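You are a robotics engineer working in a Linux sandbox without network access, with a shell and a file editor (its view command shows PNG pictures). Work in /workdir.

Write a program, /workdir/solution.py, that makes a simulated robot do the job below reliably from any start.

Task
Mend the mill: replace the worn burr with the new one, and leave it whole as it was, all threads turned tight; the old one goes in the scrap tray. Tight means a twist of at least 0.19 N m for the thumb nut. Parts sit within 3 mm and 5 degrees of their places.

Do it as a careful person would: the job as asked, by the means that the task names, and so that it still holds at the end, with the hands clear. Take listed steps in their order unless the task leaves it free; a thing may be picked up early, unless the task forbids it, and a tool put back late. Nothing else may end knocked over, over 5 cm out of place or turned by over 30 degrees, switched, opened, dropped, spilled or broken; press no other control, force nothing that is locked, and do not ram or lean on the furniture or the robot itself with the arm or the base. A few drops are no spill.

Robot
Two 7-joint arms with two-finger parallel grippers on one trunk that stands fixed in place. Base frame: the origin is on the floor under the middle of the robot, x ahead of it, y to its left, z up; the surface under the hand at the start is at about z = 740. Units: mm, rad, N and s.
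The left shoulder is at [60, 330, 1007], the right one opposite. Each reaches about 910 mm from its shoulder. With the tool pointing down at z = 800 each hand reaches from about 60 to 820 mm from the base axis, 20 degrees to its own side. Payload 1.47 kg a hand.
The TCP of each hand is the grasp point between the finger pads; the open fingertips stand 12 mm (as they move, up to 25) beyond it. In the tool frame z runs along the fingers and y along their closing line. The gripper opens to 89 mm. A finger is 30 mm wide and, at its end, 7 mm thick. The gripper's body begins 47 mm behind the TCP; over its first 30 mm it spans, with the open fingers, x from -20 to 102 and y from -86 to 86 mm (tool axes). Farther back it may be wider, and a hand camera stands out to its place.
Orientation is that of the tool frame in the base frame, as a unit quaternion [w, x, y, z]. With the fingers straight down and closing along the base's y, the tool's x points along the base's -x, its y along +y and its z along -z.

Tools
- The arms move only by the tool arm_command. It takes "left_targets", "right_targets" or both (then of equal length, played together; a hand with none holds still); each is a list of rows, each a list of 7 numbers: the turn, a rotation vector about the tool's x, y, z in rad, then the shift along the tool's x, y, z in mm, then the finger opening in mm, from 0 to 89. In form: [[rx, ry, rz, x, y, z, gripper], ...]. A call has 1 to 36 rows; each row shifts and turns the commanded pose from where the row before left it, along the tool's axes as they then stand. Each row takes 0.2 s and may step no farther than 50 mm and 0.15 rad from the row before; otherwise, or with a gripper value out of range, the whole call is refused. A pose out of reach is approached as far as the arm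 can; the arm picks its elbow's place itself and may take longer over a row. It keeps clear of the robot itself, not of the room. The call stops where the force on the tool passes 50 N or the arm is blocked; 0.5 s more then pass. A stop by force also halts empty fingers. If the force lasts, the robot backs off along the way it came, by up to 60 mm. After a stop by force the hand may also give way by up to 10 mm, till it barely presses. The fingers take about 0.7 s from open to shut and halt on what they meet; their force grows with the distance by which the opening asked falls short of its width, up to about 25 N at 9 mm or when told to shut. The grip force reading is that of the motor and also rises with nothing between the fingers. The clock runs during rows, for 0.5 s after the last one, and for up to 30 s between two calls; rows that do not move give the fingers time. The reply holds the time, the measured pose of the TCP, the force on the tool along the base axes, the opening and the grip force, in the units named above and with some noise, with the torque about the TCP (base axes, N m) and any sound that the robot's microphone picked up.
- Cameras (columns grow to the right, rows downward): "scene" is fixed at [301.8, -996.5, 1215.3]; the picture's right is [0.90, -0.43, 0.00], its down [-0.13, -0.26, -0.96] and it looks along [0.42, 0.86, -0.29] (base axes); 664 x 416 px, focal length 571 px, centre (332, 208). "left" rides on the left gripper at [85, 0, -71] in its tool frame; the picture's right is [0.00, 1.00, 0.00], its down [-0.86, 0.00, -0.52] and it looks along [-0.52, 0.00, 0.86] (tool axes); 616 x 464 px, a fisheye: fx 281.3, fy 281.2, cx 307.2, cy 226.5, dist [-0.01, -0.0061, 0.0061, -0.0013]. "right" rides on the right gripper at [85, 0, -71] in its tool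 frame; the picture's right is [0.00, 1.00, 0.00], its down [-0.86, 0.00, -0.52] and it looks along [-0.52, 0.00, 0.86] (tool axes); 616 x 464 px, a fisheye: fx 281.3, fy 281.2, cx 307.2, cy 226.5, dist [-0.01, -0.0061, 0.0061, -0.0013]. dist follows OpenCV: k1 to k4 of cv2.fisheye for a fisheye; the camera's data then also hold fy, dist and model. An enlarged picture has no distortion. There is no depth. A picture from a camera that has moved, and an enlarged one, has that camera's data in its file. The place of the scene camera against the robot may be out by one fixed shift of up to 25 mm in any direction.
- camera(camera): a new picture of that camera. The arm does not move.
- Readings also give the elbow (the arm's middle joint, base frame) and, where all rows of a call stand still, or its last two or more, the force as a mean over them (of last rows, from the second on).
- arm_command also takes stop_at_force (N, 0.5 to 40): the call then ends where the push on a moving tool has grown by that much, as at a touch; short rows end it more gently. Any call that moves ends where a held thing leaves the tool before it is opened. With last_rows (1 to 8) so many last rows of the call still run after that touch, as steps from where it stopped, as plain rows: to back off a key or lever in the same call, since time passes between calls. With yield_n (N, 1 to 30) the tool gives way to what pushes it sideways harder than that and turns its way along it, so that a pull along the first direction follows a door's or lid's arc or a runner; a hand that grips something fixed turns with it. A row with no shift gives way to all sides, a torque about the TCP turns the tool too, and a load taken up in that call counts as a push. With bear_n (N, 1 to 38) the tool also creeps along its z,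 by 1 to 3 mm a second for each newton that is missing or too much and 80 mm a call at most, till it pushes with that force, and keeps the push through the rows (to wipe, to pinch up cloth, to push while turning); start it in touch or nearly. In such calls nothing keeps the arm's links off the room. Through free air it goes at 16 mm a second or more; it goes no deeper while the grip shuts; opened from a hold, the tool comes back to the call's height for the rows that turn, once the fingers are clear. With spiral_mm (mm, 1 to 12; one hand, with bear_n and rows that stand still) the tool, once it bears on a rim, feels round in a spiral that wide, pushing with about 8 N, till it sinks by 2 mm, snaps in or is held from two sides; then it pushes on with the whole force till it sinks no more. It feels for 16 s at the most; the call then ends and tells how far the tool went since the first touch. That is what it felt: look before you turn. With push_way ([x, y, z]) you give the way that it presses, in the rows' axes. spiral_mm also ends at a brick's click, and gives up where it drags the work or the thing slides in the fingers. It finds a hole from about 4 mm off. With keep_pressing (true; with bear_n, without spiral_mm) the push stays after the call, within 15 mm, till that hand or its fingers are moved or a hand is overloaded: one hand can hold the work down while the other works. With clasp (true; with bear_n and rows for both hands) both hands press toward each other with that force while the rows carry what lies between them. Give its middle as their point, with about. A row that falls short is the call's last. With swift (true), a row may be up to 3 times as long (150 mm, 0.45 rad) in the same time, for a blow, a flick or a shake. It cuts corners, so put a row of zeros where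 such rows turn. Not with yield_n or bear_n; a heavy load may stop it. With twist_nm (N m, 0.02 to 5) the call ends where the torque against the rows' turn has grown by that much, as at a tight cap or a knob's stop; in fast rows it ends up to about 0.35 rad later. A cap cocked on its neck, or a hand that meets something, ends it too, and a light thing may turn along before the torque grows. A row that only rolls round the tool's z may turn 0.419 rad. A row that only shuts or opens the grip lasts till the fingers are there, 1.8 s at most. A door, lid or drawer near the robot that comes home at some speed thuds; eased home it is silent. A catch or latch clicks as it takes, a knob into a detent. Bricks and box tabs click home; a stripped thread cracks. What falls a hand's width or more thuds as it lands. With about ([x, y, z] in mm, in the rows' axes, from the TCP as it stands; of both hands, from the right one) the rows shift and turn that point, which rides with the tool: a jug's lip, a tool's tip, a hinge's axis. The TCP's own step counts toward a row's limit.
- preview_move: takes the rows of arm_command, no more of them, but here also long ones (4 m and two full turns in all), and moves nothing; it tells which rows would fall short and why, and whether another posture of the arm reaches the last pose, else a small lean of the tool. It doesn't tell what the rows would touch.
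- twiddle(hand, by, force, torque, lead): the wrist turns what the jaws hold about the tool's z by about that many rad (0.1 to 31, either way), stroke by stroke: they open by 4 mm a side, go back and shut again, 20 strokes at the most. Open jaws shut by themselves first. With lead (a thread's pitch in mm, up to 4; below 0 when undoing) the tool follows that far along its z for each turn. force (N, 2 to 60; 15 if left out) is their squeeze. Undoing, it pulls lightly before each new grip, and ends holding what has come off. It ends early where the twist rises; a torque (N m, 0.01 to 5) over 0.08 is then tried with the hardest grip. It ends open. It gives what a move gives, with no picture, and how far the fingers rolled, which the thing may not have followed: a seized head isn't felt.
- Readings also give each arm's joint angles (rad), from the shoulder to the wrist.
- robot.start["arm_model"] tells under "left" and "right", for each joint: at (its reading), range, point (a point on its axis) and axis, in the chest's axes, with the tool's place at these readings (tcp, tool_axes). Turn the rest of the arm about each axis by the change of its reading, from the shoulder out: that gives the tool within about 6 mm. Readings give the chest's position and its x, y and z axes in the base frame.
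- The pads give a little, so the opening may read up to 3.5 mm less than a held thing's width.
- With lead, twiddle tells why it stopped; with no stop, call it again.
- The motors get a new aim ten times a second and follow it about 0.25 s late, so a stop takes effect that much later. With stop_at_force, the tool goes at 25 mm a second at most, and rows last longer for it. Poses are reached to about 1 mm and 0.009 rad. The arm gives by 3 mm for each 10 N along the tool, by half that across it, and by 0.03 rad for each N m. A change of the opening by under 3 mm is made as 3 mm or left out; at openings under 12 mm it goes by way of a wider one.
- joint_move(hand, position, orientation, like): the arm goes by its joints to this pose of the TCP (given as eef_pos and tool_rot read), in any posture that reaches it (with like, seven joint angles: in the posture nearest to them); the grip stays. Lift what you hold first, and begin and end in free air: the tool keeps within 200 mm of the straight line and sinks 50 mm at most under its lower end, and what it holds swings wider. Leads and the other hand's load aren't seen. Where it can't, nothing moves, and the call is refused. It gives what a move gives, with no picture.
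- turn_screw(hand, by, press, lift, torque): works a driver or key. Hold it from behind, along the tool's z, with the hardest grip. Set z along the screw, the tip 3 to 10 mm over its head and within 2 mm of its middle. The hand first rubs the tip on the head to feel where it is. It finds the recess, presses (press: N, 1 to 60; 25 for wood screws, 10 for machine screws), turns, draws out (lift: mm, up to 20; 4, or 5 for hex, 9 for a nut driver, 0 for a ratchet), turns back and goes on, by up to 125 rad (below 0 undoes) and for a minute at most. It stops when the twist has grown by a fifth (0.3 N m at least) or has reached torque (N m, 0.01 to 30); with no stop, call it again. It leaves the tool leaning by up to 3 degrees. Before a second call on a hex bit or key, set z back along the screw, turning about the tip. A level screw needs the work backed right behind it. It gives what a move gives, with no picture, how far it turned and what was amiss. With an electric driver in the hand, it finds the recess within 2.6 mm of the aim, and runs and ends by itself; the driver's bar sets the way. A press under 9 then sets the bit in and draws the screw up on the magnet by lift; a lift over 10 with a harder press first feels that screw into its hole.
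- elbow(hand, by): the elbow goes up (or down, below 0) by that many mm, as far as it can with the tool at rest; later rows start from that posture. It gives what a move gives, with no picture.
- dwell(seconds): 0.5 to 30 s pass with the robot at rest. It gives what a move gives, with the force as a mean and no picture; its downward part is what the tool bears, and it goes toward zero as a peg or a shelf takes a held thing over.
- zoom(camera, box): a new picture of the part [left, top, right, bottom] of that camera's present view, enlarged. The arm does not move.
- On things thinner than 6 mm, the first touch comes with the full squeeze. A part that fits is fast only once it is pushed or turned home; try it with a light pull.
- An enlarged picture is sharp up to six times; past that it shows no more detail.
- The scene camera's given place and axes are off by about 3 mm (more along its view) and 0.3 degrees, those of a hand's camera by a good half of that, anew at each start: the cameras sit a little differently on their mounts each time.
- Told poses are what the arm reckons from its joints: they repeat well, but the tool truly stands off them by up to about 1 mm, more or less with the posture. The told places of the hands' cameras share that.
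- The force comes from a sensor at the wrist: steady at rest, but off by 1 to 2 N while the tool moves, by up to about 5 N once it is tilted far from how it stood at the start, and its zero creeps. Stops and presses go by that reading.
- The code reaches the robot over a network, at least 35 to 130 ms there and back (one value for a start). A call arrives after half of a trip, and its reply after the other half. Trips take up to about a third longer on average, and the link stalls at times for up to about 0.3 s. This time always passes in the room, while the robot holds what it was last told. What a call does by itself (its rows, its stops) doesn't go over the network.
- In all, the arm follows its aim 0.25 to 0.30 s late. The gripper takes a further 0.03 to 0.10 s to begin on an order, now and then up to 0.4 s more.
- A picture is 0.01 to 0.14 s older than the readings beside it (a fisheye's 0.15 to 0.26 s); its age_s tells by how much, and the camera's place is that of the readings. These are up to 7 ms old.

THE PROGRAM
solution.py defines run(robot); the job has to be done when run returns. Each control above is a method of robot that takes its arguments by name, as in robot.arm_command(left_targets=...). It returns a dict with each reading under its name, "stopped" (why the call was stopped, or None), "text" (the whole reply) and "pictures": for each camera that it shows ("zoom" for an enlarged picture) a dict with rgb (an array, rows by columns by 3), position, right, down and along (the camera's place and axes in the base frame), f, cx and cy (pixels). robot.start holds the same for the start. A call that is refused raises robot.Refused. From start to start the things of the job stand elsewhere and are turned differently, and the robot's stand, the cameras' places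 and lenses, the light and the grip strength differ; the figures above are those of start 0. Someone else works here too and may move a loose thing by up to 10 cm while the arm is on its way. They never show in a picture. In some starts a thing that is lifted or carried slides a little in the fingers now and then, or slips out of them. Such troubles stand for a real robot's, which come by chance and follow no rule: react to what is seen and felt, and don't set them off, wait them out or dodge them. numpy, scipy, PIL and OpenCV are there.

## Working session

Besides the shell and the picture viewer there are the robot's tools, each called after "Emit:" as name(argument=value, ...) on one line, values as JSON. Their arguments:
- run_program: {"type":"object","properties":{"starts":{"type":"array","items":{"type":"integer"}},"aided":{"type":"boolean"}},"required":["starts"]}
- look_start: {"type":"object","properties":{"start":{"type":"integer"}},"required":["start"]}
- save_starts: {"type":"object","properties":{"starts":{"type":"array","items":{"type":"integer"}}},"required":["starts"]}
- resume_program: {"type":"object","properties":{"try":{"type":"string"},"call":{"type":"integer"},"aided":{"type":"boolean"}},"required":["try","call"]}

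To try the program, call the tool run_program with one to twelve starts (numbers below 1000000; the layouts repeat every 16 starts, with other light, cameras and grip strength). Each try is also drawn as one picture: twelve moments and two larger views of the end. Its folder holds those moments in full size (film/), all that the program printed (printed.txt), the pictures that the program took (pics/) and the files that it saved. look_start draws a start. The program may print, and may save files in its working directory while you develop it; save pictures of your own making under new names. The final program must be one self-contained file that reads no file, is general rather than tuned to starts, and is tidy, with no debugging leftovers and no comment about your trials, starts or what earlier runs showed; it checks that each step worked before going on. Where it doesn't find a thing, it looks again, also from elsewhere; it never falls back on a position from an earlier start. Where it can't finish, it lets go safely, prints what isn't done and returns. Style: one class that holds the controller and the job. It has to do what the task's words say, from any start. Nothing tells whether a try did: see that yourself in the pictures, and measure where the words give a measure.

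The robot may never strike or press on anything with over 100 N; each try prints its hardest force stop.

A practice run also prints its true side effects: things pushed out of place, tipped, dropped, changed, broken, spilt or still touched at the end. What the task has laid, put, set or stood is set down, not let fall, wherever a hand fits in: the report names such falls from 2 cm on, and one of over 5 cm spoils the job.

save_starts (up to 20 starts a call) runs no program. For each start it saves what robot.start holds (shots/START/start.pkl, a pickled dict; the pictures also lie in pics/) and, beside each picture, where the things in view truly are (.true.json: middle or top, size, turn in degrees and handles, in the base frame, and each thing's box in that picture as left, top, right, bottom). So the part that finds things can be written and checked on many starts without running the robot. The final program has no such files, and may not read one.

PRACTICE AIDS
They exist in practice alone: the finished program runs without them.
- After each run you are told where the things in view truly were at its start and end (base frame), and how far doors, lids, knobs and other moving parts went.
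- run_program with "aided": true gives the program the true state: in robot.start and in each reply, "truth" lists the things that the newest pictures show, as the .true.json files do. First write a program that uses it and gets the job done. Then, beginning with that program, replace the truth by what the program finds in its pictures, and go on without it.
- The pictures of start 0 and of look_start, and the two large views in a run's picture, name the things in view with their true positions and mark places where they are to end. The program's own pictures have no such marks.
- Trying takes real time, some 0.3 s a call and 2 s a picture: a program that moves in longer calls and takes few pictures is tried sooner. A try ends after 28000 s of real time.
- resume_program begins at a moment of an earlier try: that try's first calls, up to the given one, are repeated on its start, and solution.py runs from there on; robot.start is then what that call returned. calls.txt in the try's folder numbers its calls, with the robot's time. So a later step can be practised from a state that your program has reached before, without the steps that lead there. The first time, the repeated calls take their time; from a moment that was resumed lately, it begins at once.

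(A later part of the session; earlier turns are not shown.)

```bash
cd /workdir && sed -n 1,420p src/job.py
```

```text
class MillMender:
    """Controls both arms and does the job. The right hand works on the mill, the left one serves the scrap tray."""

    def __init__(self, robot):
        self.robot, self.reply, self.rested = robot, robot.start, False
        self.aim = {hand: self.pose(hand) for hand in SIDE}
        self.opening = dict.fromkeys(SIDE, 89.0)
        self.mount = {hand: inverse(self.aim[hand]) @ camera_frame(robot.start['pictures'][hand]) for hand in SIDE}
        self.lens = dict.fromkeys(SIDE, np.eye(4))
        self.table_tint = {}
        self.bare = np.zeros(GRID.shape[:2], bool)
        self.at = {}            # the pose of each known thing
        self.hand = 'right'     # the hand at work
        self.part = None        # the part that it takes or holds
        self.load = None        # the name of what it holds
        self.hold = None        # its pose in the load's frame
        self.upset = False      # whether the part in question may have fallen
        self.missed = []        # the grips that did not get to it
        self.doubted = []       # the places at which a closer look did not show it
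        self.handed = 0         # how often the other hand has brought it nearer

    # Moving

    def call(self, control, **arguments):
        self.reply = getattr(self.robot, control)(**arguments)
        self.rested = control == 'dwell'

    def pose(self, hand=None):
        hand = hand or self.hand
        turn = Rotation.from_quat(np.roll(self.reply[hand + '_tool_rot'], -1))
        return frame(self.reply[hand + '_eef_pos'], turn.as_rotvec())

    def targets(self, hand, steps):
        return {hand + '_targets': [np.round([*turn_of(step), *step[:3, 3], self.opening[hand]], 6).tolist()
                                    for step in steps]}

    def reaches(self, hand, tool):
        """Puts a hand to work and asks the robot whether it can come to a pose from above."""
        self.use(hand)
        *way, above = straight_way(hand, self.aim[hand], at_height(tool, max(ABOVE_MILL, tool[2, 3])), 30)
        preview = self.robot.preview_move(**self.targets(hand, steps_along([*way[::3], above, tool])))
        return 'fall short' not in preview['text']

    def first_reached(self, options):
        """The first pair of a hand and its pose that the robot can reach."""
        for hand, tool in options[:30]:
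            if self.reaches(hand, tool):
                return hand, tool
        raise LookupError('no hand reaches the place')

    def follow(self, steps, **options):
        """Moves the hand by steps given in its own axes; tells whether it got through them unstopped."""
        hand = self.hand
        for first in range(0, len(steps), 36):
            self.call('arm_command', **self.targets(hand, steps[first:first + 36]), **options)
            if self.reply['stopped'] or 'out of reach' in self.reply['text'] or 'bear_n' in options:
                self.aim[hand] = self.pose()
                return False
        for step in steps:
            self.aim[hand] = self.aim[hand] @ step
        return True

    def move(self, target, step=30, **options):
        way = straight_way(self.hand, self.aim[self.hand], target, step)
        free = self.follow(steps_along(way), **options)
        if self.reply['stopped'] and 'stop_at_force' in options:
            reached = self.pose()
            self.aim[self.hand] = min(straight_way(self.hand, way[0], target, 0.3),
                                      key=lambda pose: norm((pose - reached)[:3, 3]))
        return free

    def grip(self, opening):
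        self.opening[self.hand] = opening
        self.follow([np.eye(4)])

    def roll(self, angle, opening, sink=0.0, **options):
        """Sets the opening, sinks a little and rolls round the tool's axis, clockwise for an angle above 0."""
        count = int(abs(angle) / 0.41) + 1
        self.opening[self.hand] = opening
        return self.follow([np.eye(4), frame((0, 0, sink))] + [frame(turn=(0, 0, angle / count))] * count, **options)

    def trim(self):
        """Draws the reckoned aim part of the way to the reading, which scatters round the true one."""
        off = inverse(self.aim[self.hand]) @ self.pose()
        share = 0.4 if norm(off[:3, 3]) < 3 else 1
        self.aim[self.hand] = self.aim[self.hand] @ frame(off[:3, 3] * share, turn_of(off) * share)

    def travel(self, target, opening=None):
        """Goes up as far as the things on the way demand, across, and down to the target."""
        self.trim()
        hand, start, posts = self.hand, self.aim[self.hand], self.posts(strange=self.upset)
        opening = self.opening[hand] if opening is None else opening
        balls = hand_shape(max(opening, self.reply[hand + '_opening']))
        if self.load:
            balls = np.vstack([balls, placed(inverse(self.hold), part_shape(self.part))])
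        height = TABLE
        for pose in straight_way(hand, start, target, 15):
            beside, above = distances(placed(pose, balls), np.vstack([posts, (0, 0, TABLE + 10, np.inf)]))
            height = max(height, pose[2, 3] + 12 - above[beside < 25].min())
        legs = [(at_height(target, max(height, target[2, 3])), {})]
        if start[2, 3] < height - 1:
            legs.insert(0, (at_height(start, height), {}))
        if target[2, 3] < height:
            legs.append((target, dict(step=5, stop_at_force=8)))
        for pose, options in legs:
            if not self.move(pose, **options):
                self.check_load()
                raise LookupError(f'the {hand} hand was stopped on its way')
            self.trim()
        off = inverse(target) @ self.pose()
        if norm(off[:3, 3]) > 6 or norm(turn_of(off)) > 0.08:
            raise LookupError(f'the {hand} hand fell short of its aim')
        if opening != self.opening[hand]:
            self.grip(opening)
        self.check_load()

    def home(self):
        return standing((520, SIDE[self.hand] * 400), LOOKOUT + 20, SIDE[self.hand] * np.pi / 2) @ DOWN

    def unfold(self):
        """Takes the hand home by its joints, elbow up and wrist in the middle of its range."""
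        hand, home = self.hand, self.home()
        if self.pose()[2, 3] < LOOKOUT:
            self.move(at_height(self.aim[hand], LOOKOUT + 20))
        like = [-SIDE[hand] * bearing(hand, home), 0.3, 0, 1.5, 0, 1.2, SIDE[hand] * twist_of(hand, home)]
        orientation = np.roll(Rotation.from_matrix(home[:3, :3]).as_quat(), 1)
        for _ in range(2):
            try:
                self.call('joint_move', hand=hand, position=home[:3, 3].tolist(), orientation=orientation.tolist(),
                          like=[float(angle) for angle in like])
                break
            except self.robot.Refused:
                self.move(home)
                self.call('elbow', hand=hand, by=300)
        self.aim[hand] = self.pose()

    def use(self, hand):
        """Unfolds an arm that has wound up, and sends the hand at work home before the other one takes over."""
        joints = self.reply[self.hand + '_joint angles']
        if abs(joints[2]) > 1.2 or joints[3] < 0.42 or joints[5] < 0:
            self.unfold()
        if hand != self.hand:
            self.travel(self.home())
            self.hand = hand
            self.use(hand)

    # Seeing

    def look(self, centre=None, size=0.0):
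        """A view from the hand's camera: the whole of it, or enlarged to this size (mm) round a point."""
        hand = self.hand
        if not self.rested:
            self.call('dwell', seconds=0.5)
        if centre is None:
            picture = self.robot.camera(camera=hand)['pictures'][hand]
        else:
            camera = dict(self.robot.start['pictures'][hand], pose=self.pose() @ self.mount[hand])
            half = np.clip(camera['f'] * size / norm(centre - camera['pose'][:3, 3]), 52, 200)
            middle = np.clip(project(camera, centre), half, np.array(camera['rgb'].shape[1::-1]) - half)
            box = [int(edge) for edge in (*middle - half, *middle + half)]
            picture = self.robot.zoom(camera=hand, box=box)['pictures']['zoom']
        return dict(picture, pose=camera_frame(picture) @ self.lens[hand], tool=self.pose(),
                    opening=self.reply[hand + '_opening'], table=self.table_tint.get(hand))

    def map_table(self):
        """Gives the whole view and, unless searching, notes where the table shows bare and what its colour is."""
        view = self.look()
        if view['table'] is None:
            pixels = project(view, GRID[20:-10, 20:-20])
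            lit = sample(view['rgb'], pixels).max(-1) > 60
            view['table'] = self.table_tint[self.hand] = np.median(sample(tints(view['rgb']), pixels)[lit], 0)
        if not self.upset:
            self.bare |= largest_region(bare_cells(view), 11)
        return view

    def posts(self, without=(), strange=False):
        """The known things as posts (x, y, top, radius).

        With strange, also all else that isn't bare table: tall on the table, and flat before its edge.
        """
        known = {name: [(*carried(pose, (x, y, top)), radius) for x, y, radius, top in PARTS[name].posts]
                 for name, pose in self.at.items()}
        posts = [post for name in known if name not in (self.load, *without) for post in known[name]]
        if strange:
            tops = np.where(np.maximum.accumulate(self.bare), LOOKOUT - 40, TABLE)
            cells = np.dstack([GRID[..., :2], tops, 0 * tops])[::4, ::4][~self.bare[::4, ::4]]
            posts += list(cells[distances(cells, np.vstack(list(known.values())))[0].min(1) > 40])
        return np.reshape(posts, (-1, 4))

    def could_lie(self, name, place, spacing):
        """Whether a place is within reach, not ruled out, and off other things by this share of the joint radius."""
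        part, posts = PARTS[name], self.posts(without=[name, 'scrap tray'])
        xy = carried(place, (0, 0, part.heart[2]))[:2]
        taken = (norm(posts[:, :2] - xy, axis=1) < spacing * (posts[:, 3] + part.radius)) & (posts[:, 2] < TABLE + 80)
        reached = min(norm(from_shoulder(hand, place)[:2]) for hand in SIDE) < 880
        doubts = sum(apart(place, other) < 20 for other in self.doubted)
        return reached and doubts < 2 and not taken.any()

    def find(self, name, guess, span=8):
        """The pose of a part that rests within span of a guess, or None. One that is upset may lie anyhow."""
        part = PARTS[name]
        anyhow = self.upset and part.rests and not on_mill(guess)
        view = self.look(level_axes(part, guess)[:3, 3] - (0, 0, part.pinch[2] * 0.3 * (not tipped(guess))),
                         span + part.extent + (30 if anyhow else 5))
        pose, score = fit_at_rest(view, part, guess, span)
        if anyhow:
            others = [fit_at_rest(view, part, other, 30) for other in resting_poses(part, carried(guess, part.heart))]
            pose, score = fit_at_rest(view, part, best([(pose, score), *others])[0], 3)
        if on_mill(guess):
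            return pose if score > 0.35 else None
        open_table = self.bare[around(carried(pose, (0, 0, part.heart[2])), 50)].sum() > (130 if lying(pose) else 50)
        if lying(pose) and not open_table:
            pose, score = fit_at_rest(view, part, pose, 8, prop=5)
        likely = name == 'mill' or self.could_lie(name, pose, 0.55) and (open_table or self.in_tray(pose))
        return pose if score + 0.23 * likely > (0.53 if lying(pose) else 0.75) else None

    def find_tray(self):
        view = self.look()
        red = sample(likeness(view, RED), project(view, GRID + (0, 0, 20))) > 0.5
        middle, sides, _ = cv2.minAreaRect(np.float32(GRID[largest_region(red, 1)][:, :2]))
        return standing(middle, TABLE + 4) if 80 < min(sides) <= max(sides) < 170 else None

    def find_around(self, name, guess):
        """The pose of a thing that stands upright within a hand's length of a guess, or None."""
        if name == 'scrap tray':
            return self.find_tray()
        part = PARTS[name]
        view = self.look(carried(guess, (0, 0, part.pinch[2] * 0.7)), 135 + part.extent)
        pose, score = fit_at_rest(view, part, guess, 130)
        return self.find(name, pose) if score > (0.2 if self.upset else 0.35) else None

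    def look_over(self, place, hand):
        """Takes this hand, or else the other, high over a place; tells whether one could go there."""
        options = [(one, standing(place[:2, 3], LOOKOUT, SIDE[one] * np.pi / 2) @ DOWN) for one in SIDE]
        for one, tool in sorted(options, key=lambda option: strain(*option) + 1000 * (option[0] != hand)):
            if self.reaches(one, tool := within_reach(one, tool)):
                self.travel(tool, 89 if self.upset else None)
                return True
        return False

    def spots(self, view, part, near):
        """Where a part last was and where a view shows something like it, the farthest places first."""
        points = [near[:3, 3], *small_things(view, part.colour, self.bare | around(self.at['mill'][:3, 3], 120))]
        return sorted((standing(point, TABLE, yaw_of(near)) for point in points), key=lambda spot: -apart(spot, near))

    def locate(self, name, near, hand):
        """Looks for a thing from above: near a pose, over whatever might be it, and over the whole table."""
        part, yaw = PARTS[name], yaw_of(near)
        tiles = [standing((x, y), TABLE, yaw) for x in (450, 650, 850) for y in range(-500, 501, 200)]
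        guesses = sorted(tiles, key=lambda tile: apart(tile, near) + 300 * (tile[1, 3] * SIDE[hand] < -150))
        guesses, sighted = [standing(near[:2, 3], TABLE, yaw), *guesses], []
        while guesses:
            guess = guesses.pop(0)
            if not self.look_over(guess, hand):
                continue
            view = self.map_table()
            place = self.find_around(name, guess)
            self.upset |= place is None and name in self.at
            for spot in self.spots(view, part, near) if self.upset and part.rests else []:
                if place is not None or not self.could_lie(name, spot, 0.35):
                    continue
                if apart(spot, guess) < 130:
                    place = self.find(name, spot @ frame(np.multiply(part.heart, (-1, -1, 0))))
                if all(apart(spot, other) > 40 for other in [guess, *sighted]):
                    guesses.insert(0, spot)
                    sighted.append(spot)
            if place is not None:
                self.at[name] = place
                return place
        raise RuntimeError(f'the {name} is nowhere to be seen')

    def measure_mill(self):
        """Views the mill from several sides and solves for its axis and for the true seat of the hand's camera."""
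        mill, rough, marks, low = PARTS['mill'], self.at['mill'], [], ABOVE_MILL + 30
        for z, twist in ((LOOKOUT, 1.0), (low, 1.8), (low, 0), (low, -1.8), (LOOKOUT, -1.8)):
            self.move(within_reach(self.hand, self.over_mill(z, twist)))
            view = self.look(carried(rough, mill.pinch), 0.45 * (z - TABLE - 75))
            pose, score = fit_part(view, mill, rough, (8, 8, 8, 0, 0, 0))
            pairs = outline(mill, pose, view)
            pixels, normals = traced(view, carried(pose, pairs))
            found, weight = nearest_edges(edge_field(view, 1.0), pixels, normals, 2.5)
            weight = weight / np.hypot(1, ((pixels - found) * normals).sum(1) / 0.7)
            marks += [(view, pairs[0], found, normals * weight[:, None])] * int(score > 0.5)
        if len(marks) < 4:
            raise RuntimeError('the mill could not be measured')

        def misses(guess):
            lens, place = frame(guess[:3], guess[3:6] / 1000), standing(guess[6:], TABLE, yaw_of(rough))
            return np.concatenate([guess[:3] / 2, guess[3:6] / 3] + [
                ((project(dict(view, pose=view['pose'] @ lens), carried(place, points)) - found) * normals).sum(1)
                for view, points, found, normals in marks])

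        solved = least_squares(misses, [0] * 6 + list(rough[:2, 3])).x
        self.lens[self.hand] = frame(solved[:3], solved[3:6] / 1000)
        self.at['mill'] = standing(solved[6:], TABLE, self.crank_yaw(standing(solved[6:], TABLE)))

    def crank_yaw(self, mill):
        """Where the crank points on the mill."""
        for twist in (1.0, -1.0, 0.0):
            self.travel(within_reach(self.hand, self.over_mill(LOOKOUT, twist)))
            arm = self.find('crank arm', raised(mill, PARTS['crank'].seat))
            if arm is not None:
                return yaw_of(arm)
        raise RuntimeError('the crank is not to be seen on the mill')

    def over_mill(self, z, twist):
        mill = self.at['mill']
        return standing(mill[:2, 3], z, bearing(self.hand, mill) + np.pi + twist) @ DOWN

    def seat(self, name):
        """The pose of a part on the mill. The crank points as the mill's x does."""
        return raised(self.at['mill'], PARTS[name].seat)

    def seat_for(self, name, hold):
        """The pose on the mill for a part that is held so. A round one is turned to suit the hand."""
        seat, part = self.seat(name), PARTS[name]
        return seat if part.lines else standing(seat[:2, 3], seat[2, 3], -part.heading - heading_of(hold))

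    def in_tray(self, place):
        return apart(place, self.at['scrap tray']) < 55

    # Holding

    def load_pose(self):
        return self.pose() @ inverse(self.hold)

    def check_load(self):
        """Raises if the opening shows that the load has left the fingers, and notes where to look for it first."""
        name = self.load
        if name and not self.part.width[0] < self.reply[self.hand + '_opening'] < self.part.width[1]:
            place, self.load = self.load_pose(), None
            *xy, z = self.seat(name)[:3, 3] if apart(place, self.at['mill']) < 50 else (*place[:2, 3], TABLE)
            self.at[name] = standing(xy, z, yaw_of(place))
            raise LookupError(f'the {name} is not in the fingers')

    def inspect_hold(self):
        """Measures how the load sits in the fingers, also if it has swung round; tells whether it showed clearly."""
        part, guess, tool = self.part, self.load_pose(), self.pose()
        pads = carried(tool, (0, 0, part.depth))
        axes = standing(pads, pads[2], heading_of(tool))
        view = self.look(carried(guess, skin(part)).mean(0) * 0.5 + pads * 0.5, 25 + min(part.extent, 46))
        span = (*part.slack, min(part.spin, 0.3))
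        pose, score = fit_part(view, part, guess, span, axes)
        if score < 0.55:
            swung = [axes @ frame(turn=(0, swing, 0)) @ inverse(axes) @ guess for swing in np.arange(-1.5, 1.6, 0.3)]
            pose, score = best([(pose, score + 0.05)] + [fit_part(view, part, one, span, axes) for one in swung])
        self.check_load()
        if score > 0.5:
            self.hold = inverse(pose) @ tool
        return score > 0.5

    def facing(self, xy, z, heading):
        """The pose in which the load stands at a point with the hand at this heading."""
        return standing(xy, z, heading - heading_of(self.hold))

    def nearest_to(self, goal):
        """The goal of the load, tilted as little as the hand's lean allows."""
        axes = frame(carried(goal, self.part.heart), (0, 0, heading_of(goal @ self.hold)))
        tilted = axes @ frame(turn=(0, -overlean(self.part, self.hold), 0)) @ inverse(axes) @ goal
        return resting(self.part, tilted, goal[2, 3])

    def plan_grips(self, name, hand):
        """Pairs of a hand and its pose that take a part; first those with room all round and reach to seat it."""
        part, place, fingers = self.part, self.at[name], hand_shape(self.part.snug)
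        posts = self.posts(without=list(PARTS) if on_mill(place) else [name], strange=not on_mill(place))
        if name == 'thumb nut' and on_mill(place):
            wound = standing(place[:2, 3], place[2, 3], heading_of(self.over_mill(0, -STROKE)))
            return [(hand, wound @ grip_on(part))]

        def cost(option):
            taker, tool = option
            hold, poses = inverse(place) @ tool, [tool, tool @ BACK]
            clear = min(room(pose, fingers, posts) for pose in poses)
            if taker == hand == 'right' and not tipped(place):
                poses.append(at_height(self.seat_for(name, hold), ABOVE_MILL) @ hold)
            return (max(strain(taker, pose) for pose in poses) + 10 * max(0, overreach(taker, raised(tool, 100)))
                    + 2 * max(0, 20 - clear) + 100 * max(0, 4 - clear) + 200 * 4 ** self.handed * (taker != hand)
                    + 10 * abs(wrapped(heading_of(tool) - SIDE[taker] * part.heading))
                    + 60 * abs(lean_of(hold)) + 300 * abs(overlean(part, hold))
                    + 300 * sum(norm((inverse(tool) @ other - np.eye(4)) * (1, 1, 1, 0.02)) < 0.6
                                for who, other in self.missed if who == taker))

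        return sorted(product([hand] if on_mill(place) else SIDE, grips(part, place)), key=cost)

    def cramped(self, name):
        """Whether a part on the table leaves the fingers no room or is too far, by its place or after failed grips."""
        part, posts = to_hold(name, self.at[name]), self.posts(without=[name, 'scrap tray'])
        return len(self.missed) > 2 or all(room(tool, hand_shape(part.snug), posts) < 1 or overreach(hand, tool) > 20
                                           for hand, tool in product(SIDE, grips(part, self.at[name])))

    def draw_out(self, name):
        """Slides a part toward the open table, with the fingers round its heart as low as other things allow."""
        part, place, posts = PARTS[name], self.at[name], self.posts(without=[name], strange=True)
        opening, heart = min(89, 2 * part.radius + 22), carried(place, part.heart)
        fingers, body, angles = hand_shape(opening), part_shape(part), np.radians(np.arange(0, 360, 15))
        tools = [standing(heart, TABLE + up + 15 * np.sin(lean), angle) @ DOWN @ frame(turn=(0, lean, 0))
                 @ frame((0, 0, -FINGERTIP)) for up, lean, angle in product((2, 8, 14, 20), (0, 0.3, 0.6), angles)]
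        self.missed = []
        hand, tool = self.first_reached(sorted(product(SIDE, tools), key=lambda option: (
            strain(*option) + 100 * max(0, 3 - room(option[1], fingers, posts)) + 10 * option[1][2, 3])))
        way = max(circle(50, 0, angles), key=lambda way: sum(
            min(40, room(there, body, posts)) - 0.5 * max(0, norm(from_shoulder(hand, there)[:2]) - 600)
            for there in (frame(share * way) @ place for share in (0.2, 0.5, 1))))
        self.travel(tool @ BACK, opening)
        self.move(tool, 5, stop_at_force=6)
        self.grip(0)
        self.move(frame(way + (0, 0, 3)) @ self.aim[self.hand], 5, stop_at_force=10)
        self.grip(opening)
        self.move(self.aim[self.hand] @ BACK, 12)
        self.at[name], self.upset = frame(way) @ place, True

    def approach(self, name, hand, close_in):
        """Brings the open fingers just short of a part, or in round it; gives the grip, and notes one that fails."""
        self.part = part = to_hold(name, self.at[name])
        options = self.plan_grips(name, hand)
        taker, tool = options[0]
        try:
            taker, tool = self.first_reached(options)
```

```bash
cd /workdir && sed -n 420,720p src/job.py; cat dev/t1.py; cat dev/t23.py; cat dev/ed.py; cat dev/hook.py
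```

```text
            taker, tool = self.first_reached(options)
            if not close_in or norm(turn_of(inverse(tool) @ self.pose())) > 0.3:
                self.travel(tool @ BACK, part.gap)
            if close_in:
                self.opening[taker] = part.snug
                if self.move(tool @ BACK):
                    self.move(tool, 5, stop_at_force=6)
                if norm((self.pose() - tool)[:3, 3]) > 3.5:
                    raise LookupError(f'the fingers touched something on their way to the {name}')
        except LookupError:
            self.missed.append((taker, tool))
            raise
        return tool

    def take(self, name, hand):
        """Picks a part off the mill or the table, with this hand if it can, and lifts it clear."""
        place = self.at[name]
        self.approach(name, hand, close_in=False)
        seen = self.find(name, place, 12)
        if seen is None:
            self.at[name] = standing(place[:2, 3], TABLE, yaw_of(place))
            self.doubted.append(place)
            raise LookupError(f'the {name} is not where it was')
        if on_mill(seen) and name != 'hopper':
            height = seen[2, 3] if abs((seen - place)[2, 3]) > 4 else place[2, 3]
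            seen = standing(self.at['mill'][:2, 3], height, yaw_of(seen))
        self.at[name] = seen
        tool = self.approach(name, hand, close_in=True)
        if name == 'thumb nut' and on_mill(seen):
            self.unscrew()
        self.grip(0)
        self.load, self.hold = name, inverse(seen) @ tool
        self.check_load()
        self.lift()

    def lift(self):
        """Draws the load straight up, off the spindle or a little off the table."""
        place = self.load_pose()
        rise = ABOVE_MILL - place[2, 3] if apart(place, self.at['mill']) < 10 else 15
        free = self.move(raised(self.aim[self.hand], rise), 5, stop_at_force=25)
        self.check_load()
        if not free:
            raise LookupError(f'the {self.load} did not lift freely')

    def line_up(self, goal, clear):
        """Brings the load this far above its goal and corrects for its seat in the fingers, if that shows."""
        lean = lean_of(self.hold)
        self.travel(raised(self.nearest_to(goal), clear) @ self.hold)
        shown = self.inspect_hold()
        if abs(wrapped(lean_of(self.hold) - lean)) > 0.4:
            raise LookupError(f'the {self.load} has swung round in the fingers')
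        self.move(raised(self.nearest_to(goal), clear) @ self.hold, 10)
        return shown

    def lower(self, goal, force):
        """Lowers the load straight down till it touches; gives the height that is then left to its goal."""
        lowest = (self.nearest_to(goal) @ self.hold)[2, 3]
        self.move(at_height(self.aim[self.hand], lowest - 4), 4, stop_at_force=force)
        self.check_load()
        return self.pose()[2, 3] - lowest

    def release(self, goal):
        """Opens, backs off along the fingers and gives the pose in which the part is then seen."""
        name, self.load = self.load, None
        self.at[name] = goal
        self.grip(self.part.gap)
        self.move(self.aim[self.hand] @ BACK, 12)
        seen = self.find(name, goal)
        if seen is None:
            raise LookupError(f'the {name} is not where it was put')
        self.at[name] = seen
        if tipped(seen) and name != 'worn burr':
            raise LookupError(f'the {name} does not stand upright yet')
        return seen

    def set_down(self, goal, clear):
        self.line_up(goal, clear)
        if self.lower(goal, 3) > (40 if abs(lean_of(self.hold)) > 0.6 else 12):
            self.bare &= ~around(goal[:3, 3], 40)
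            raise LookupError(f'something is in the way under the {self.load}')
        return self.release(goal)

    def recover(self):
        """Leaves the hand empty and in free air after a step has gone wrong."""
        self.upset = True
        for _ in range(3):
            try:
                self.check_load()
                if self.load:
                    self.lift()
                    self.use(self.hand)
                    self.park()
            except LookupError as trouble:
                print(f'Setting down: {trouble}.')
        if self.load:
            self.move(at_height(self.aim[self.hand], TABLE + 10), 5, stop_at_force=4)
            self.at[self.load], self.load = standing(self.load_pose()[:2, 3], TABLE), None
        if self.opening[self.hand] == 0:
            self.grip(min(89, self.reply[self.hand + '_opening'] + 20))
        if self.pose()[2, 3] < ABOVE_MILL + 30:
            self.move(self.aim[self.hand] @ BACK, 5, stop_at_force=10)

    # The job

    def park(self):
        """Stands the load on a free spot near the mill, which both hands reach if the other one needs it next."""
        name, hand, part = self.load, self.hand, self.part
        hands = list(SIDE) if name == 'worn burr' or hand == 'left' else [hand]
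        posts, fingers, body = self.posts(strange=True), hand_shape(part.gap), part_shape(part)
        leaning = abs(lean_of(self.hold) - overlean(part, self.hold)) > 0.3

        def distance(goal):
            far = [norm(from_shoulder(other, goal)[:2]) for other in hands]
            return apart(goal, self.at['mill']) + 10 * max(0, max(far) - 620) + 10 * max(0, 400 - min(far))

        def cost(goal):
            place = self.nearest_to(goal)
            return (distance(goal) + max(strain(hand, place @ self.hold @ step) for step in (np.eye(4), BACK))
                    + 10 * max(0, (130 if leaning else 70) - room(place, body, posts))
                    + 30 * max(0, 25 - room(place @ self.hold, fingers, posts)))

        def headings(cell):
            """A leaning hand leans across its arm, which keeps the wrist bent."""
            across_arm = bearing(hand, frame(cell)) + np.array([-1, 1]) * np.pi / 2
            return across_arm if leaning else [SIDE[hand] * part.heading]

        cells = GRID[::5, ::5][self.bare[::5, ::5]]
        goals = [self.facing(cell, TABLE, heading) for cell in cells for heading in headings(cell)]
        goals = sorted(sorted(goals, key=distance)[:500], key=cost)[:30]
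        reached = (goal for goal in goals if self.reaches(hand, self.nearest_to(goal) @ self.hold))
        self.set_down(next(reached, goals[0]), 25)

    def scrap(self):
        """Stands the load in the middle of the tray."""
        for _ in range(4):
            goal = self.facing(self.at['scrap tray'][:2, 3], TABLE + 4, SIDE[self.hand] * np.pi / 2)
            self.travel(raised(self.nearest_to(goal), 40) @ self.hold)
            tray = self.find_tray()
            if tray is None:
                raise LookupError('the scrap tray is not where it was')
            self.at['scrap tray'] = tray
            if apart(tray, goal) < 15:
                break
        seen, tray = self.set_down(goal, 40), self.find_tray()
        if tray is not None:
            self.at['scrap tray'] = tray
        if not self.in_tray(seen):
            raise LookupError('the worn burr is not in the tray')

    def fit(self):
        """Lowers the load over the spindle on to its seat. Where it catches, it is lifted and then felt in."""
        name, seat = self.load, self.seat_for(self.load, self.hold)
        goal = raised(seat, THREAD_START * (name == 'thumb nut'))
        if not self.line_up(goal, ABOVE_MILL - goal[2, 3]):
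            raise LookupError(f'the {name} does not show clearly in the fingers')
        left = self.lower(goal, 5)
        for feel in (False, True, False, True):
            if left < 1.6:
                break
            if feel:
                self.follow([np.eye(4)] * 3, bear_n=8, spiral_mm=3, push_way=(-self.pose()[2, :3]).tolist())
            else:
                self.trim()
                self.move(raised(goal, left + 6) @ self.hold, 3)
            left = self.lower(goal, 5)
        if left > 2.5:
            raise LookupError(f'the {name} stays {left:.0f} mm above its seat')
        if name == 'thumb nut':
            self.screw_on()
            self.tighten()
        off = inverse(seat) @ self.release(seat)
        if norm(off[:3, 3]) > 2.7 or name == 'crank' and abs(yaw_of(off)) > 0.05:
            raise LookupError(f'the {name} is not on its seat')

    def unscrew(self):
        """Turns the nut off stroke by stroke, till it follows a light pull."""
        lead = PITCH * STROKE / np.pi
        needed = (THREAD_START + (self.seat('thumb nut') - self.at['thumb nut'])[2, 3]) / lead
        for stroke in range(1, 20):
            self.roll(-2 * STROKE, 0, -0.7 * lead)
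            here = self.aim[self.hand]
            if stroke >= needed:
                if self.move(raised(here, 8), 1.2, stop_at_force=9):
                    return
                self.move(here)
            self.roll(2 * STROKE, 36, -0.3 * lead * (stroke < needed))
            if stroke >= needed:
                self.move(raised(self.aim[self.hand], -0.7 * lead))
        raise RuntimeError('the thumb nut does not come off')

    def screw_on(self):
        """Starts the nut about its own axis, then runs it down stroke by stroke till the twist rises."""
        lead, upright = PITCH * STROKE / np.pi, grip_on(PARTS['thumb nut'])
        lowest = (self.seat('thumb nut') @ upright)[2, 3]
        turn = inverse(self.hold) @ frame((0, 0, -0.14 * PITCH / (2 * np.pi)), (0, 0, -0.14)) @ self.hold
        self.follow([turn] * int((twist_of(self.hand, self.aim[self.hand]) + STROKE) / 0.14), twist_nm=0.15)
        self.hold = upright
        for stroke in range(1, 16):
            self.roll(-2 * STROKE, 36)
            self.trim()
            self.move(self.over_mill(lowest + max(0, THREAD_START - stroke * lead) + 0.5, STROKE))
            if not self.roll(2 * STROKE, 0, 0.5, twist_nm=0.15):
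                return
            self.check_load()
        raise LookupError('the thumb nut does not take the thread')

    def tighten(self):
        """Turns the nut on slowly, reading the twist, till that is well past what is asked."""
        start = self.over_mill((self.seat('thumb nut') @ self.hold)[2, 3], 1.0)
        for _ in range(5):
            self.grip(36)
            self.move(start)
            self.trim()
            self.move(start)
            zero, peak = self.reply[self.hand + '_wrist_torque'][2], 0.0
            self.grip(0)
            for _ in range(20):
                self.follow([frame(turn=(0, 0, 0.03))] * 2 + [np.eye(4)] * 2)
                twist = self.reply[self.hand + '_wrist_torque'][2] - zero
                peak = max(peak, twist)
                if twist >= 0.28 or peak >= 0.23 and twist < peak - 0.03:
                    print(f'The thumb nut is tightened to {peak:.2f} N m.')
                    return
        raise RuntimeError('the thumb nut does not get tight')

    def survey(self):
        """Finds the tray, the mill and the new burr before anything is taken apart."""
        for self.hand in SIDE:
            self.unfold()
            self.map_table()
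        self.locate('scrap tray', standing((520, 330), TABLE), 'left')
        self.locate('mill', standing((600, -50), TABLE), 'right')
        self.measure_mill()
        self.at.update({name: self.seat(name) for name in STACK})
        self.locate('new burr', frame((0, -150, 0)) @ self.at['mill'], 'right')

    def shift(self, name, put):
        """Takes a part and puts it somewhere; starts over when it slips, is moved or doesn't fit.

        A part that has fallen over, or beyond the reach of the hand that needs it, is first stood on a free spot.
        """
        hand = 'left' if put == self.scrap else 'right'
        self.upset, self.missed, self.doubted, self.handed = False, [], [], 0
        for _ in range(15):
            try:
                if put == self.scrap and self.upset:
                    self.locate('scrap tray', self.at['scrap tray'], hand)
                if not on_mill(self.at[name]):
                    self.locate(name, self.at[name], hand)
                if put == self.scrap and self.in_tray(self.at[name]):
                    return
                if not on_mill(self.at[name]) and self.cramped(name):
                    self.draw_out(name)
                    self.locate(name, self.at[name], hand)
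                self.take(name, hand)
                ready = self.hand == hand and (put == self.scrap or abs(lean_of(self.hold)) < 0.6)
                step = put if ready else self.park
                step()
                if step == put:
                    return
                self.handed += self.hand != hand
            except LookupError as trouble:
                print(f'Trying again: {trouble}.')
                self.recover()
        raise RuntimeError(f'the {name} could not be moved')

    def mend(self):
        off = [(f'take off the {name}', name, self.park) for name in STACK[::-1]]
        on = [(f'fit the {name}', name, self.fit) for name in ('new burr', *STACK[1:])]
        steps = off + [('put the worn burr in the scrap tray', 'worn burr', self.scrap)] + on
        try:
            self.survey()
            for _ in range(2):
                while steps:
                    self.shift(*steps[0][1:])
                    steps.pop(0)
                if abs(wrapped(self.crank_yaw(self.at['mill']) - yaw_of(self.at['mill']))) < 0.07:
                    break
                steps = off[:2] + on[-2:]
            else:
                raise RuntimeError('the crank does not point as it did')
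            print('The mill is mended.')
        except (LookupError, RuntimeError, self.robot.Refused) as trouble:
            print(f'Stopped: {trouble}. Not done: {", ".join(step[0] for step in steps) or "the last check"}.')
        self.withdraw()

    def withdraw(self):
        """Lets go of what is still held and takes the hand clear."""
        try:
            self.recover()
            self.use(self.hand)
            self.travel(self.home())
        except (LookupError, RuntimeError, self.robot.Refused) as trouble:
            print(f'Not home: {trouble}.')


def run(robot):
    MillMender(robot).mend()
import sys,time; sys.path[:0]=['/workdir/dev','/workdir/src']
from ds import *
from head import *
np.set_printoptions(precision=2,suppress=True,linewidth=190)
RUNS=['011_start0','011_start3','012_start1','012_start3','012_start5','012_start6','012_start7']
CAL=pickle.load(open('/workdir/dev/cal.pkl','rb')); CAL['012_start5']=np.array([0,0,0,0,0,0,.25,2.4])
TN={'thumb nut':'thumb nut','crank':'mill crank','hopper':'brass hopper','worn burr':'worn burr','new burr':'new burr'}
def table(r,h):
    p=L(glob.glob(f'/workdir/runs/{r}/*_{"over" if h=="right" else "overL"}.pkl')[0]); p['pose']=camera_frame(p)
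    G=np.array([[[x,y,740] for x in range(350,750,10)] for y in range(-400,450,10)],float); uv=project(p,G); ok=(uv>0).all(-1)&(uv<[615,300]).all(-1)
    return np.median(sample(tints(p['rgb']),uv)[ok],0)
def V(r,tag,k=0):
    f=sorted(glob.glob(f'/workdir/runs/{r}/*_{tag}.pkl'))
    if not f: return None
    p=L(f[k]); c=CAL[r] if p['hand']=='right' else np.zeros(8)
    p['pose']=camera_frame(p)@frame(c[:3],c[3:6]); p['table']=table(r,p['hand']); p['shift']=c[6:8]
    T=np.eye(4); T[:3,3],T[:3,:3]=p['tool']; p['T']=p['tool']=T; return p
def true(p,n):
    t=p['truth'][TN[n]]; c=np.array(t['centre'][:2])+p['shift']; a=np.radians(t['yaw'])
    if n=='crank': c-=43*np.array([np.cos(a),np.sin(a)])
    return standing(c,t['foot_top_z'][0],a),t
def draw(v,part,pose):
    im=v['rgb'].copy()
    for q in project(v,carried(pose,outline(part,pose,v)[0])): cv2.circle(im,tuple(int(round(x*8)) for x in q),10,(0,255,0),-1,16,3)
    return im
if __name__=='__main__':
  ims=[]
  for tag,n in [('nut_in','thumb nut'),('thumb_fit','thumb nut'),('worn_in','worn burr'),('new_fit','new burr'),('mill_fit','crank'),('hop_in','hopper'),('brass_fit','hopper')]:
    for r in RUNS:
        v=V(r,tag)
        if v is None: continue
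        part=PARTS[n]; p0=v['T']@inverse(grip_on(part)); t0=time.time()
        span=[8,8,8,.2,.2,0] if n=='hopper' else [9,1.5,9,0,.35,.2*(n in('crank','thumb nut'))]
        pose,e=fit_part(v,part,p0,span); c=0; d=inverse(p0)@pose; T,t=true(v,n)
        print(tag,r,'rel',d[:3,3],np.degrees(turn_of(d)),'vs truth',(pose-T)[:3,3],'tilt',t['tilt'],'e %.2f c %.2f  %.1fs'%(e,c,time.time()-t0))
        if r in('011_start0','012_start1','012_start7'): ims.append(draw(v,part,pose))
  sheet(ims,'/workdir/pics/s1.png',5,380)
from t1 import *
def anyhow(v,name,xy,rests=None):
    part=PARTS[name]
    if rests: part=replace(part,rests=rests)
    fits=[fit_at_rest(v,part,o,30) for o in resting_poses(part,xy)]
    p,s=fit_at_rest(v,part,best(fits)[0],3)
    return p,s
v=L('runs/039_start8/21_find_around_wornburr.pkl')
t=time.time()
for name,xy,rests in [('worn burr',(661,-24),None),('worn burr',(661,-24),[(0,107,0),(0,96,0)]),('thumb nut',(578,40),None),('thumb nut',(575,60),None),('thumb nut',(575,20),None),('new burr',(580,-10),None),('new burr',(680,90),None),('new burr',(630,95),None),('hopper',(570,40),None)]:
    p,s=anyhow(v,name,xy,rests); print(name,xy,'%.2f'%s,p[:3,3],carried(p,(0,0,23)),'tilt %.0f'%np.degrees(np.arccos(p[2,2])),'%.1f s'%(time.time()-t)); t=time.time()
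class Ed:
    def __init__(s,f): s.f=f; s.s=open(f).read()
    def __call__(s,a,b,n=1):
        assert s.s.count(a)==n,(s.s.count(a),a)
        s.s=s.s.replace(a,b); open(s.f,'w').write(s.s)
H=Ed('/workdir/src/head.py'); J=Ed('/workdir/src/job.py')


# ---- dev hook ----
import pickle as _pk, sys as _sys, traceback as _tb
np.set_printoptions(precision=1, suppress=True, linewidth=220)
_TN = {'crank': 'mill crank', 'crank arm': 'mill crank', 'hopper': 'brass hopper', 'scrap tray': 'scrap'}
class _D: T = {}; k = 0; m = None; rel = None; n = 0
import builtins as _b
_f = open('log.txt', 'w')
def print(*a):
    _b.print(*a, file=_f, flush=True)
    if not str(a[0]).strip()[:1].isdigit() or (len(a) > 1 and a[1] in ('MOVED',)): _b.print(*[str(x)[:200] for x in a])
def _t(): return '%6.1f' % _D.m.reply['clock']
def _true(name):
    t = _D.T.get(_TN.get(name, name))
    if t is None: return None
    if 'centre' not in t: return np.array(t['top']), t
    c = np.array([*t['centre'][:2], t['foot_top_z'][0]]); a = np.radians(t['yaw'])
    if name.startswith('crank'): c[:2] -= 43 * np.array([np.cos(a), np.sin(a)])
    return c, t
def _vs(name, pose):
    r = _true(name)
    if r is not None and (r[1].get('tilt') or 0) > 15:
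        return ' cerr %s tilt %s' % (carried(pose, {'crank': (43, 0, 19), 'thumb nut': (0, 0, 8.5), 'hopper': (0, 0, 30)}.get(name, (0, 0, 23))) - r[1]['centre'], r[1]['tilt'])
    return '' if r is None else ' err %s yaw %s tilt %s' % (pose[:3, 3] - r[0], r[1]['yaw'], r[1].get('tilt'))
def _state(m):
    d, h = m.reply, m.hand
    return '%s p %s ln %.0f tw %.2f F %s T %s o %.1f q %s' % (h[0], np.array(d[h + '_eef_pos']), np.degrees(lean_of(m.pose())), twist_of(h, m.pose()), np.array(d[h + '_force']), d[h + '_wrist_torque'][2], d[h + '_opening'], np.array(d[h + '_joint angles']))
def _note(m, d):
    for t in d.get('truth', []):
        o = _D.T.get(t['name']); c = np.array(t.get('centre', t.get('top')))
        if o and _TN.get(m.load, m.load) != t['name'] and t['name'] != 'corner post' and norm(c - o.get('centre', o.get('top'))) > 9:
            print(_t(), 'MOVED', t['name'], o.get('centre', o.get('top')), '->', c, t['yaw'], t.get('tilt'))
        _D.T[t['name']] = t
    if m.load and _TN.get(m.load, m.load) in _D.T:
        t = _D.T[_TN.get(m.load, m.load)]; rel = carried(inverse(m.pose()), t['centre'])
        if _D.rel is not None and m.opening[m.hand] == 0 and (norm(rel - _D.rel[0]) > 3.5 or abs(t['tilt'] - _D.rel[1]) > 8): print(_t(), 'SLID', m.load, _D.rel[0], rel, 'tilt', t['tilt'], t['centre'], _state(m)); _D.rel = None
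        if _D.rel is None: _D.rel = (rel, t['tilt'])
    else: _D.rel = None
_call = MillMender.call
def call(m, control, **a):
    _D.m = m; _flush(); _call(m, control, **a); d = m.reply; _note(m, d); _D.n += 1
    for l in d['text'].split('\n'):
        if 'heard' in l or 'out of reach' in l or 'short' in l or 'spiral' in l or 'first touch' in l: print(_t(), 'TEXT', l[:260])
    if d['stopped'] and 'as much as was asked' not in d['stopped'] and 'amount asked' not in d['stopped']: print(_t(), 'STOP', d['stopped'][:130], _state(m))
MillMender.call = call
_fit = fit_part
class _Q: view = None; fits = []
def _flush():
    if not _Q.fits: return
    who, name, pose, span, p, s, view, T = _Q.fits[-1] if _Q.fits[-1][0] != 'inspect_hold' else max(_Q.fits, key=lambda f: f[5])
    d = inverse(pose) @ p; _D.k += 1; tl = lambda q: np.degrees(np.arccos(np.clip(q[2, 2], -1, 1)))
    alt = ''
    if len(_Q.fits) > 1:
        by = {}
        for f in _Q.fits: k = int(round(tl(f[2]) / 10) * 10); by[k] = max(by.get(k, -1), f[5])
        alt = ' alt ' + ' '.join('%d:%.2f' % kv for kv in sorted(by.items()))
    print(_t(), '   %02d %s %s span %d score %.2f at %s tilt %.0f d %s %s%s%s' % (_D.k, who, name, span[0], s, p[:3, 3], tl(p), d[:3, 3], np.degrees(turn_of(d)), _vs(name, p), alt))
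    _pk.dump(dict(view, rgb=cv2.imencode('.jpg', view['rgb'], [1, 95])[1], truth=T, name=name, guess=_Q.fits[0][2], span=span, found=p, score=s), open('%02d_%s_%s.pkl' % (_D.k, who, name.replace(' ', '')), 'wb'))
    _Q.fits = []
def fit_part(view, part, pose, span, axes=None):
    p, s = _fit(view, part, pose, span, axes); name = ([n for n in PARTS if PARTS[n] is part] + ['worn burr' if part is FALLEN_SCRAP else 'hopper'])[0]
    f = _sys._getframe(1)
    while f.f_code.co_name in ('fit_at_rest', '<listcomp>'): f = f.f_back
    if view is not _Q.view: _flush()
    _Q.view = view; _Q.fits.append((f.f_code.co_name, name, pose, span, p, s, view, dict(_D.T)))
    return p, s
def _wrap(name, after):
    f = getattr(MillMender, name)
    def g(m, *a, **k):
        r = f(m, *a, **k); _flush(); after(m, r, *a); return r
    setattr(MillMender, name, g)
_wrap('measure_mill', lambda m, r: print(_t(), 'CAL', m.lens['right'][:3, 3], turn_of(m.lens['right']) * 1000, 'mill %.2f %.2f' % tuple(m.at['mill'][:2, 3]), 'yaw %.1f' % np.degrees(yaw_of(m.at['mill']))))
_wrap('first_reached', lambda m, r, o: print(_t(), 'PLAN', r[0], 'no %d' % [id(x[1]) for x in o].index(id(r[1])), 'heading %.0f lean %.0f twist %.2f' % (np.degrees(heading_of(r[1])), np.degrees(lean_of(r[1])), twist_of(*r)), r[1][:3, 3]))
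_wrap('unfold', lambda m, r: print(_t(), 'UNFOLD', _state(m)))
_wrap('take', lambda m, r, n, h: print(_t(), 'TOOK', n, _state(m)))
_wrap('lower', lambda m, r, g, *a: print(_t(), 'LOWER', m.load, g[:3, 3], 'left %.1f' % r, 'stop' if m.reply['stopped'] else 'NOSTOP', _state(m), _vs(m.load, g)))
_wrap('find_tray', lambda m, r: print(_t(), '   tray', None if r is None else (r[:3, 3], _vs('scrap tray', r))))
_wrap('screw_on', lambda m, r: print(_t(), 'ON', _state(m)))
_wrap('tighten', lambda m, r: print(_t(), 'TIGHT', _state(m), m.reply['right_grasp_force']))
def _end(m, r):
    print(_t(), 'END calls', _D.n, {n: (t.get('centre'), t['yaw'], t.get('tilt')) for n, t in _D.T.items() if 'centre' in t})
    cv2.imwrite('bare.png', np.uint8(m.bare[::-1, ::-1]) * 255)
_wrap('mend', _end)
_wrap('could_lie', lambda m, r, n, p, s: (lambda k: (not r and _sys._getframe(3).f_code.co_name == 'find') and print(_t(), '   could_lie', n, p[:2, 3], r, k))((m.bare & (norm(GRID[..., :2] - p[:2, 3], axis=-1) < 50)).sum()))
_wrap('reaches', lambda m, r, h, t: r or print(_t(), '   PREVIEW no', h, t[:3, 3], 'lean %.0f' % np.degrees(lean_of(t))))
_rec = MillMender.recover
def recover(m):
    _flush(); print(_t(), 'RECOVER', _state(m)); _rec(m)
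MillMender.recover = recover
_wrap('draw_out', lambda m, r, n: print(_t(), 'DRAWN', n, m.at[n][:3, 3], _state(m)))
```

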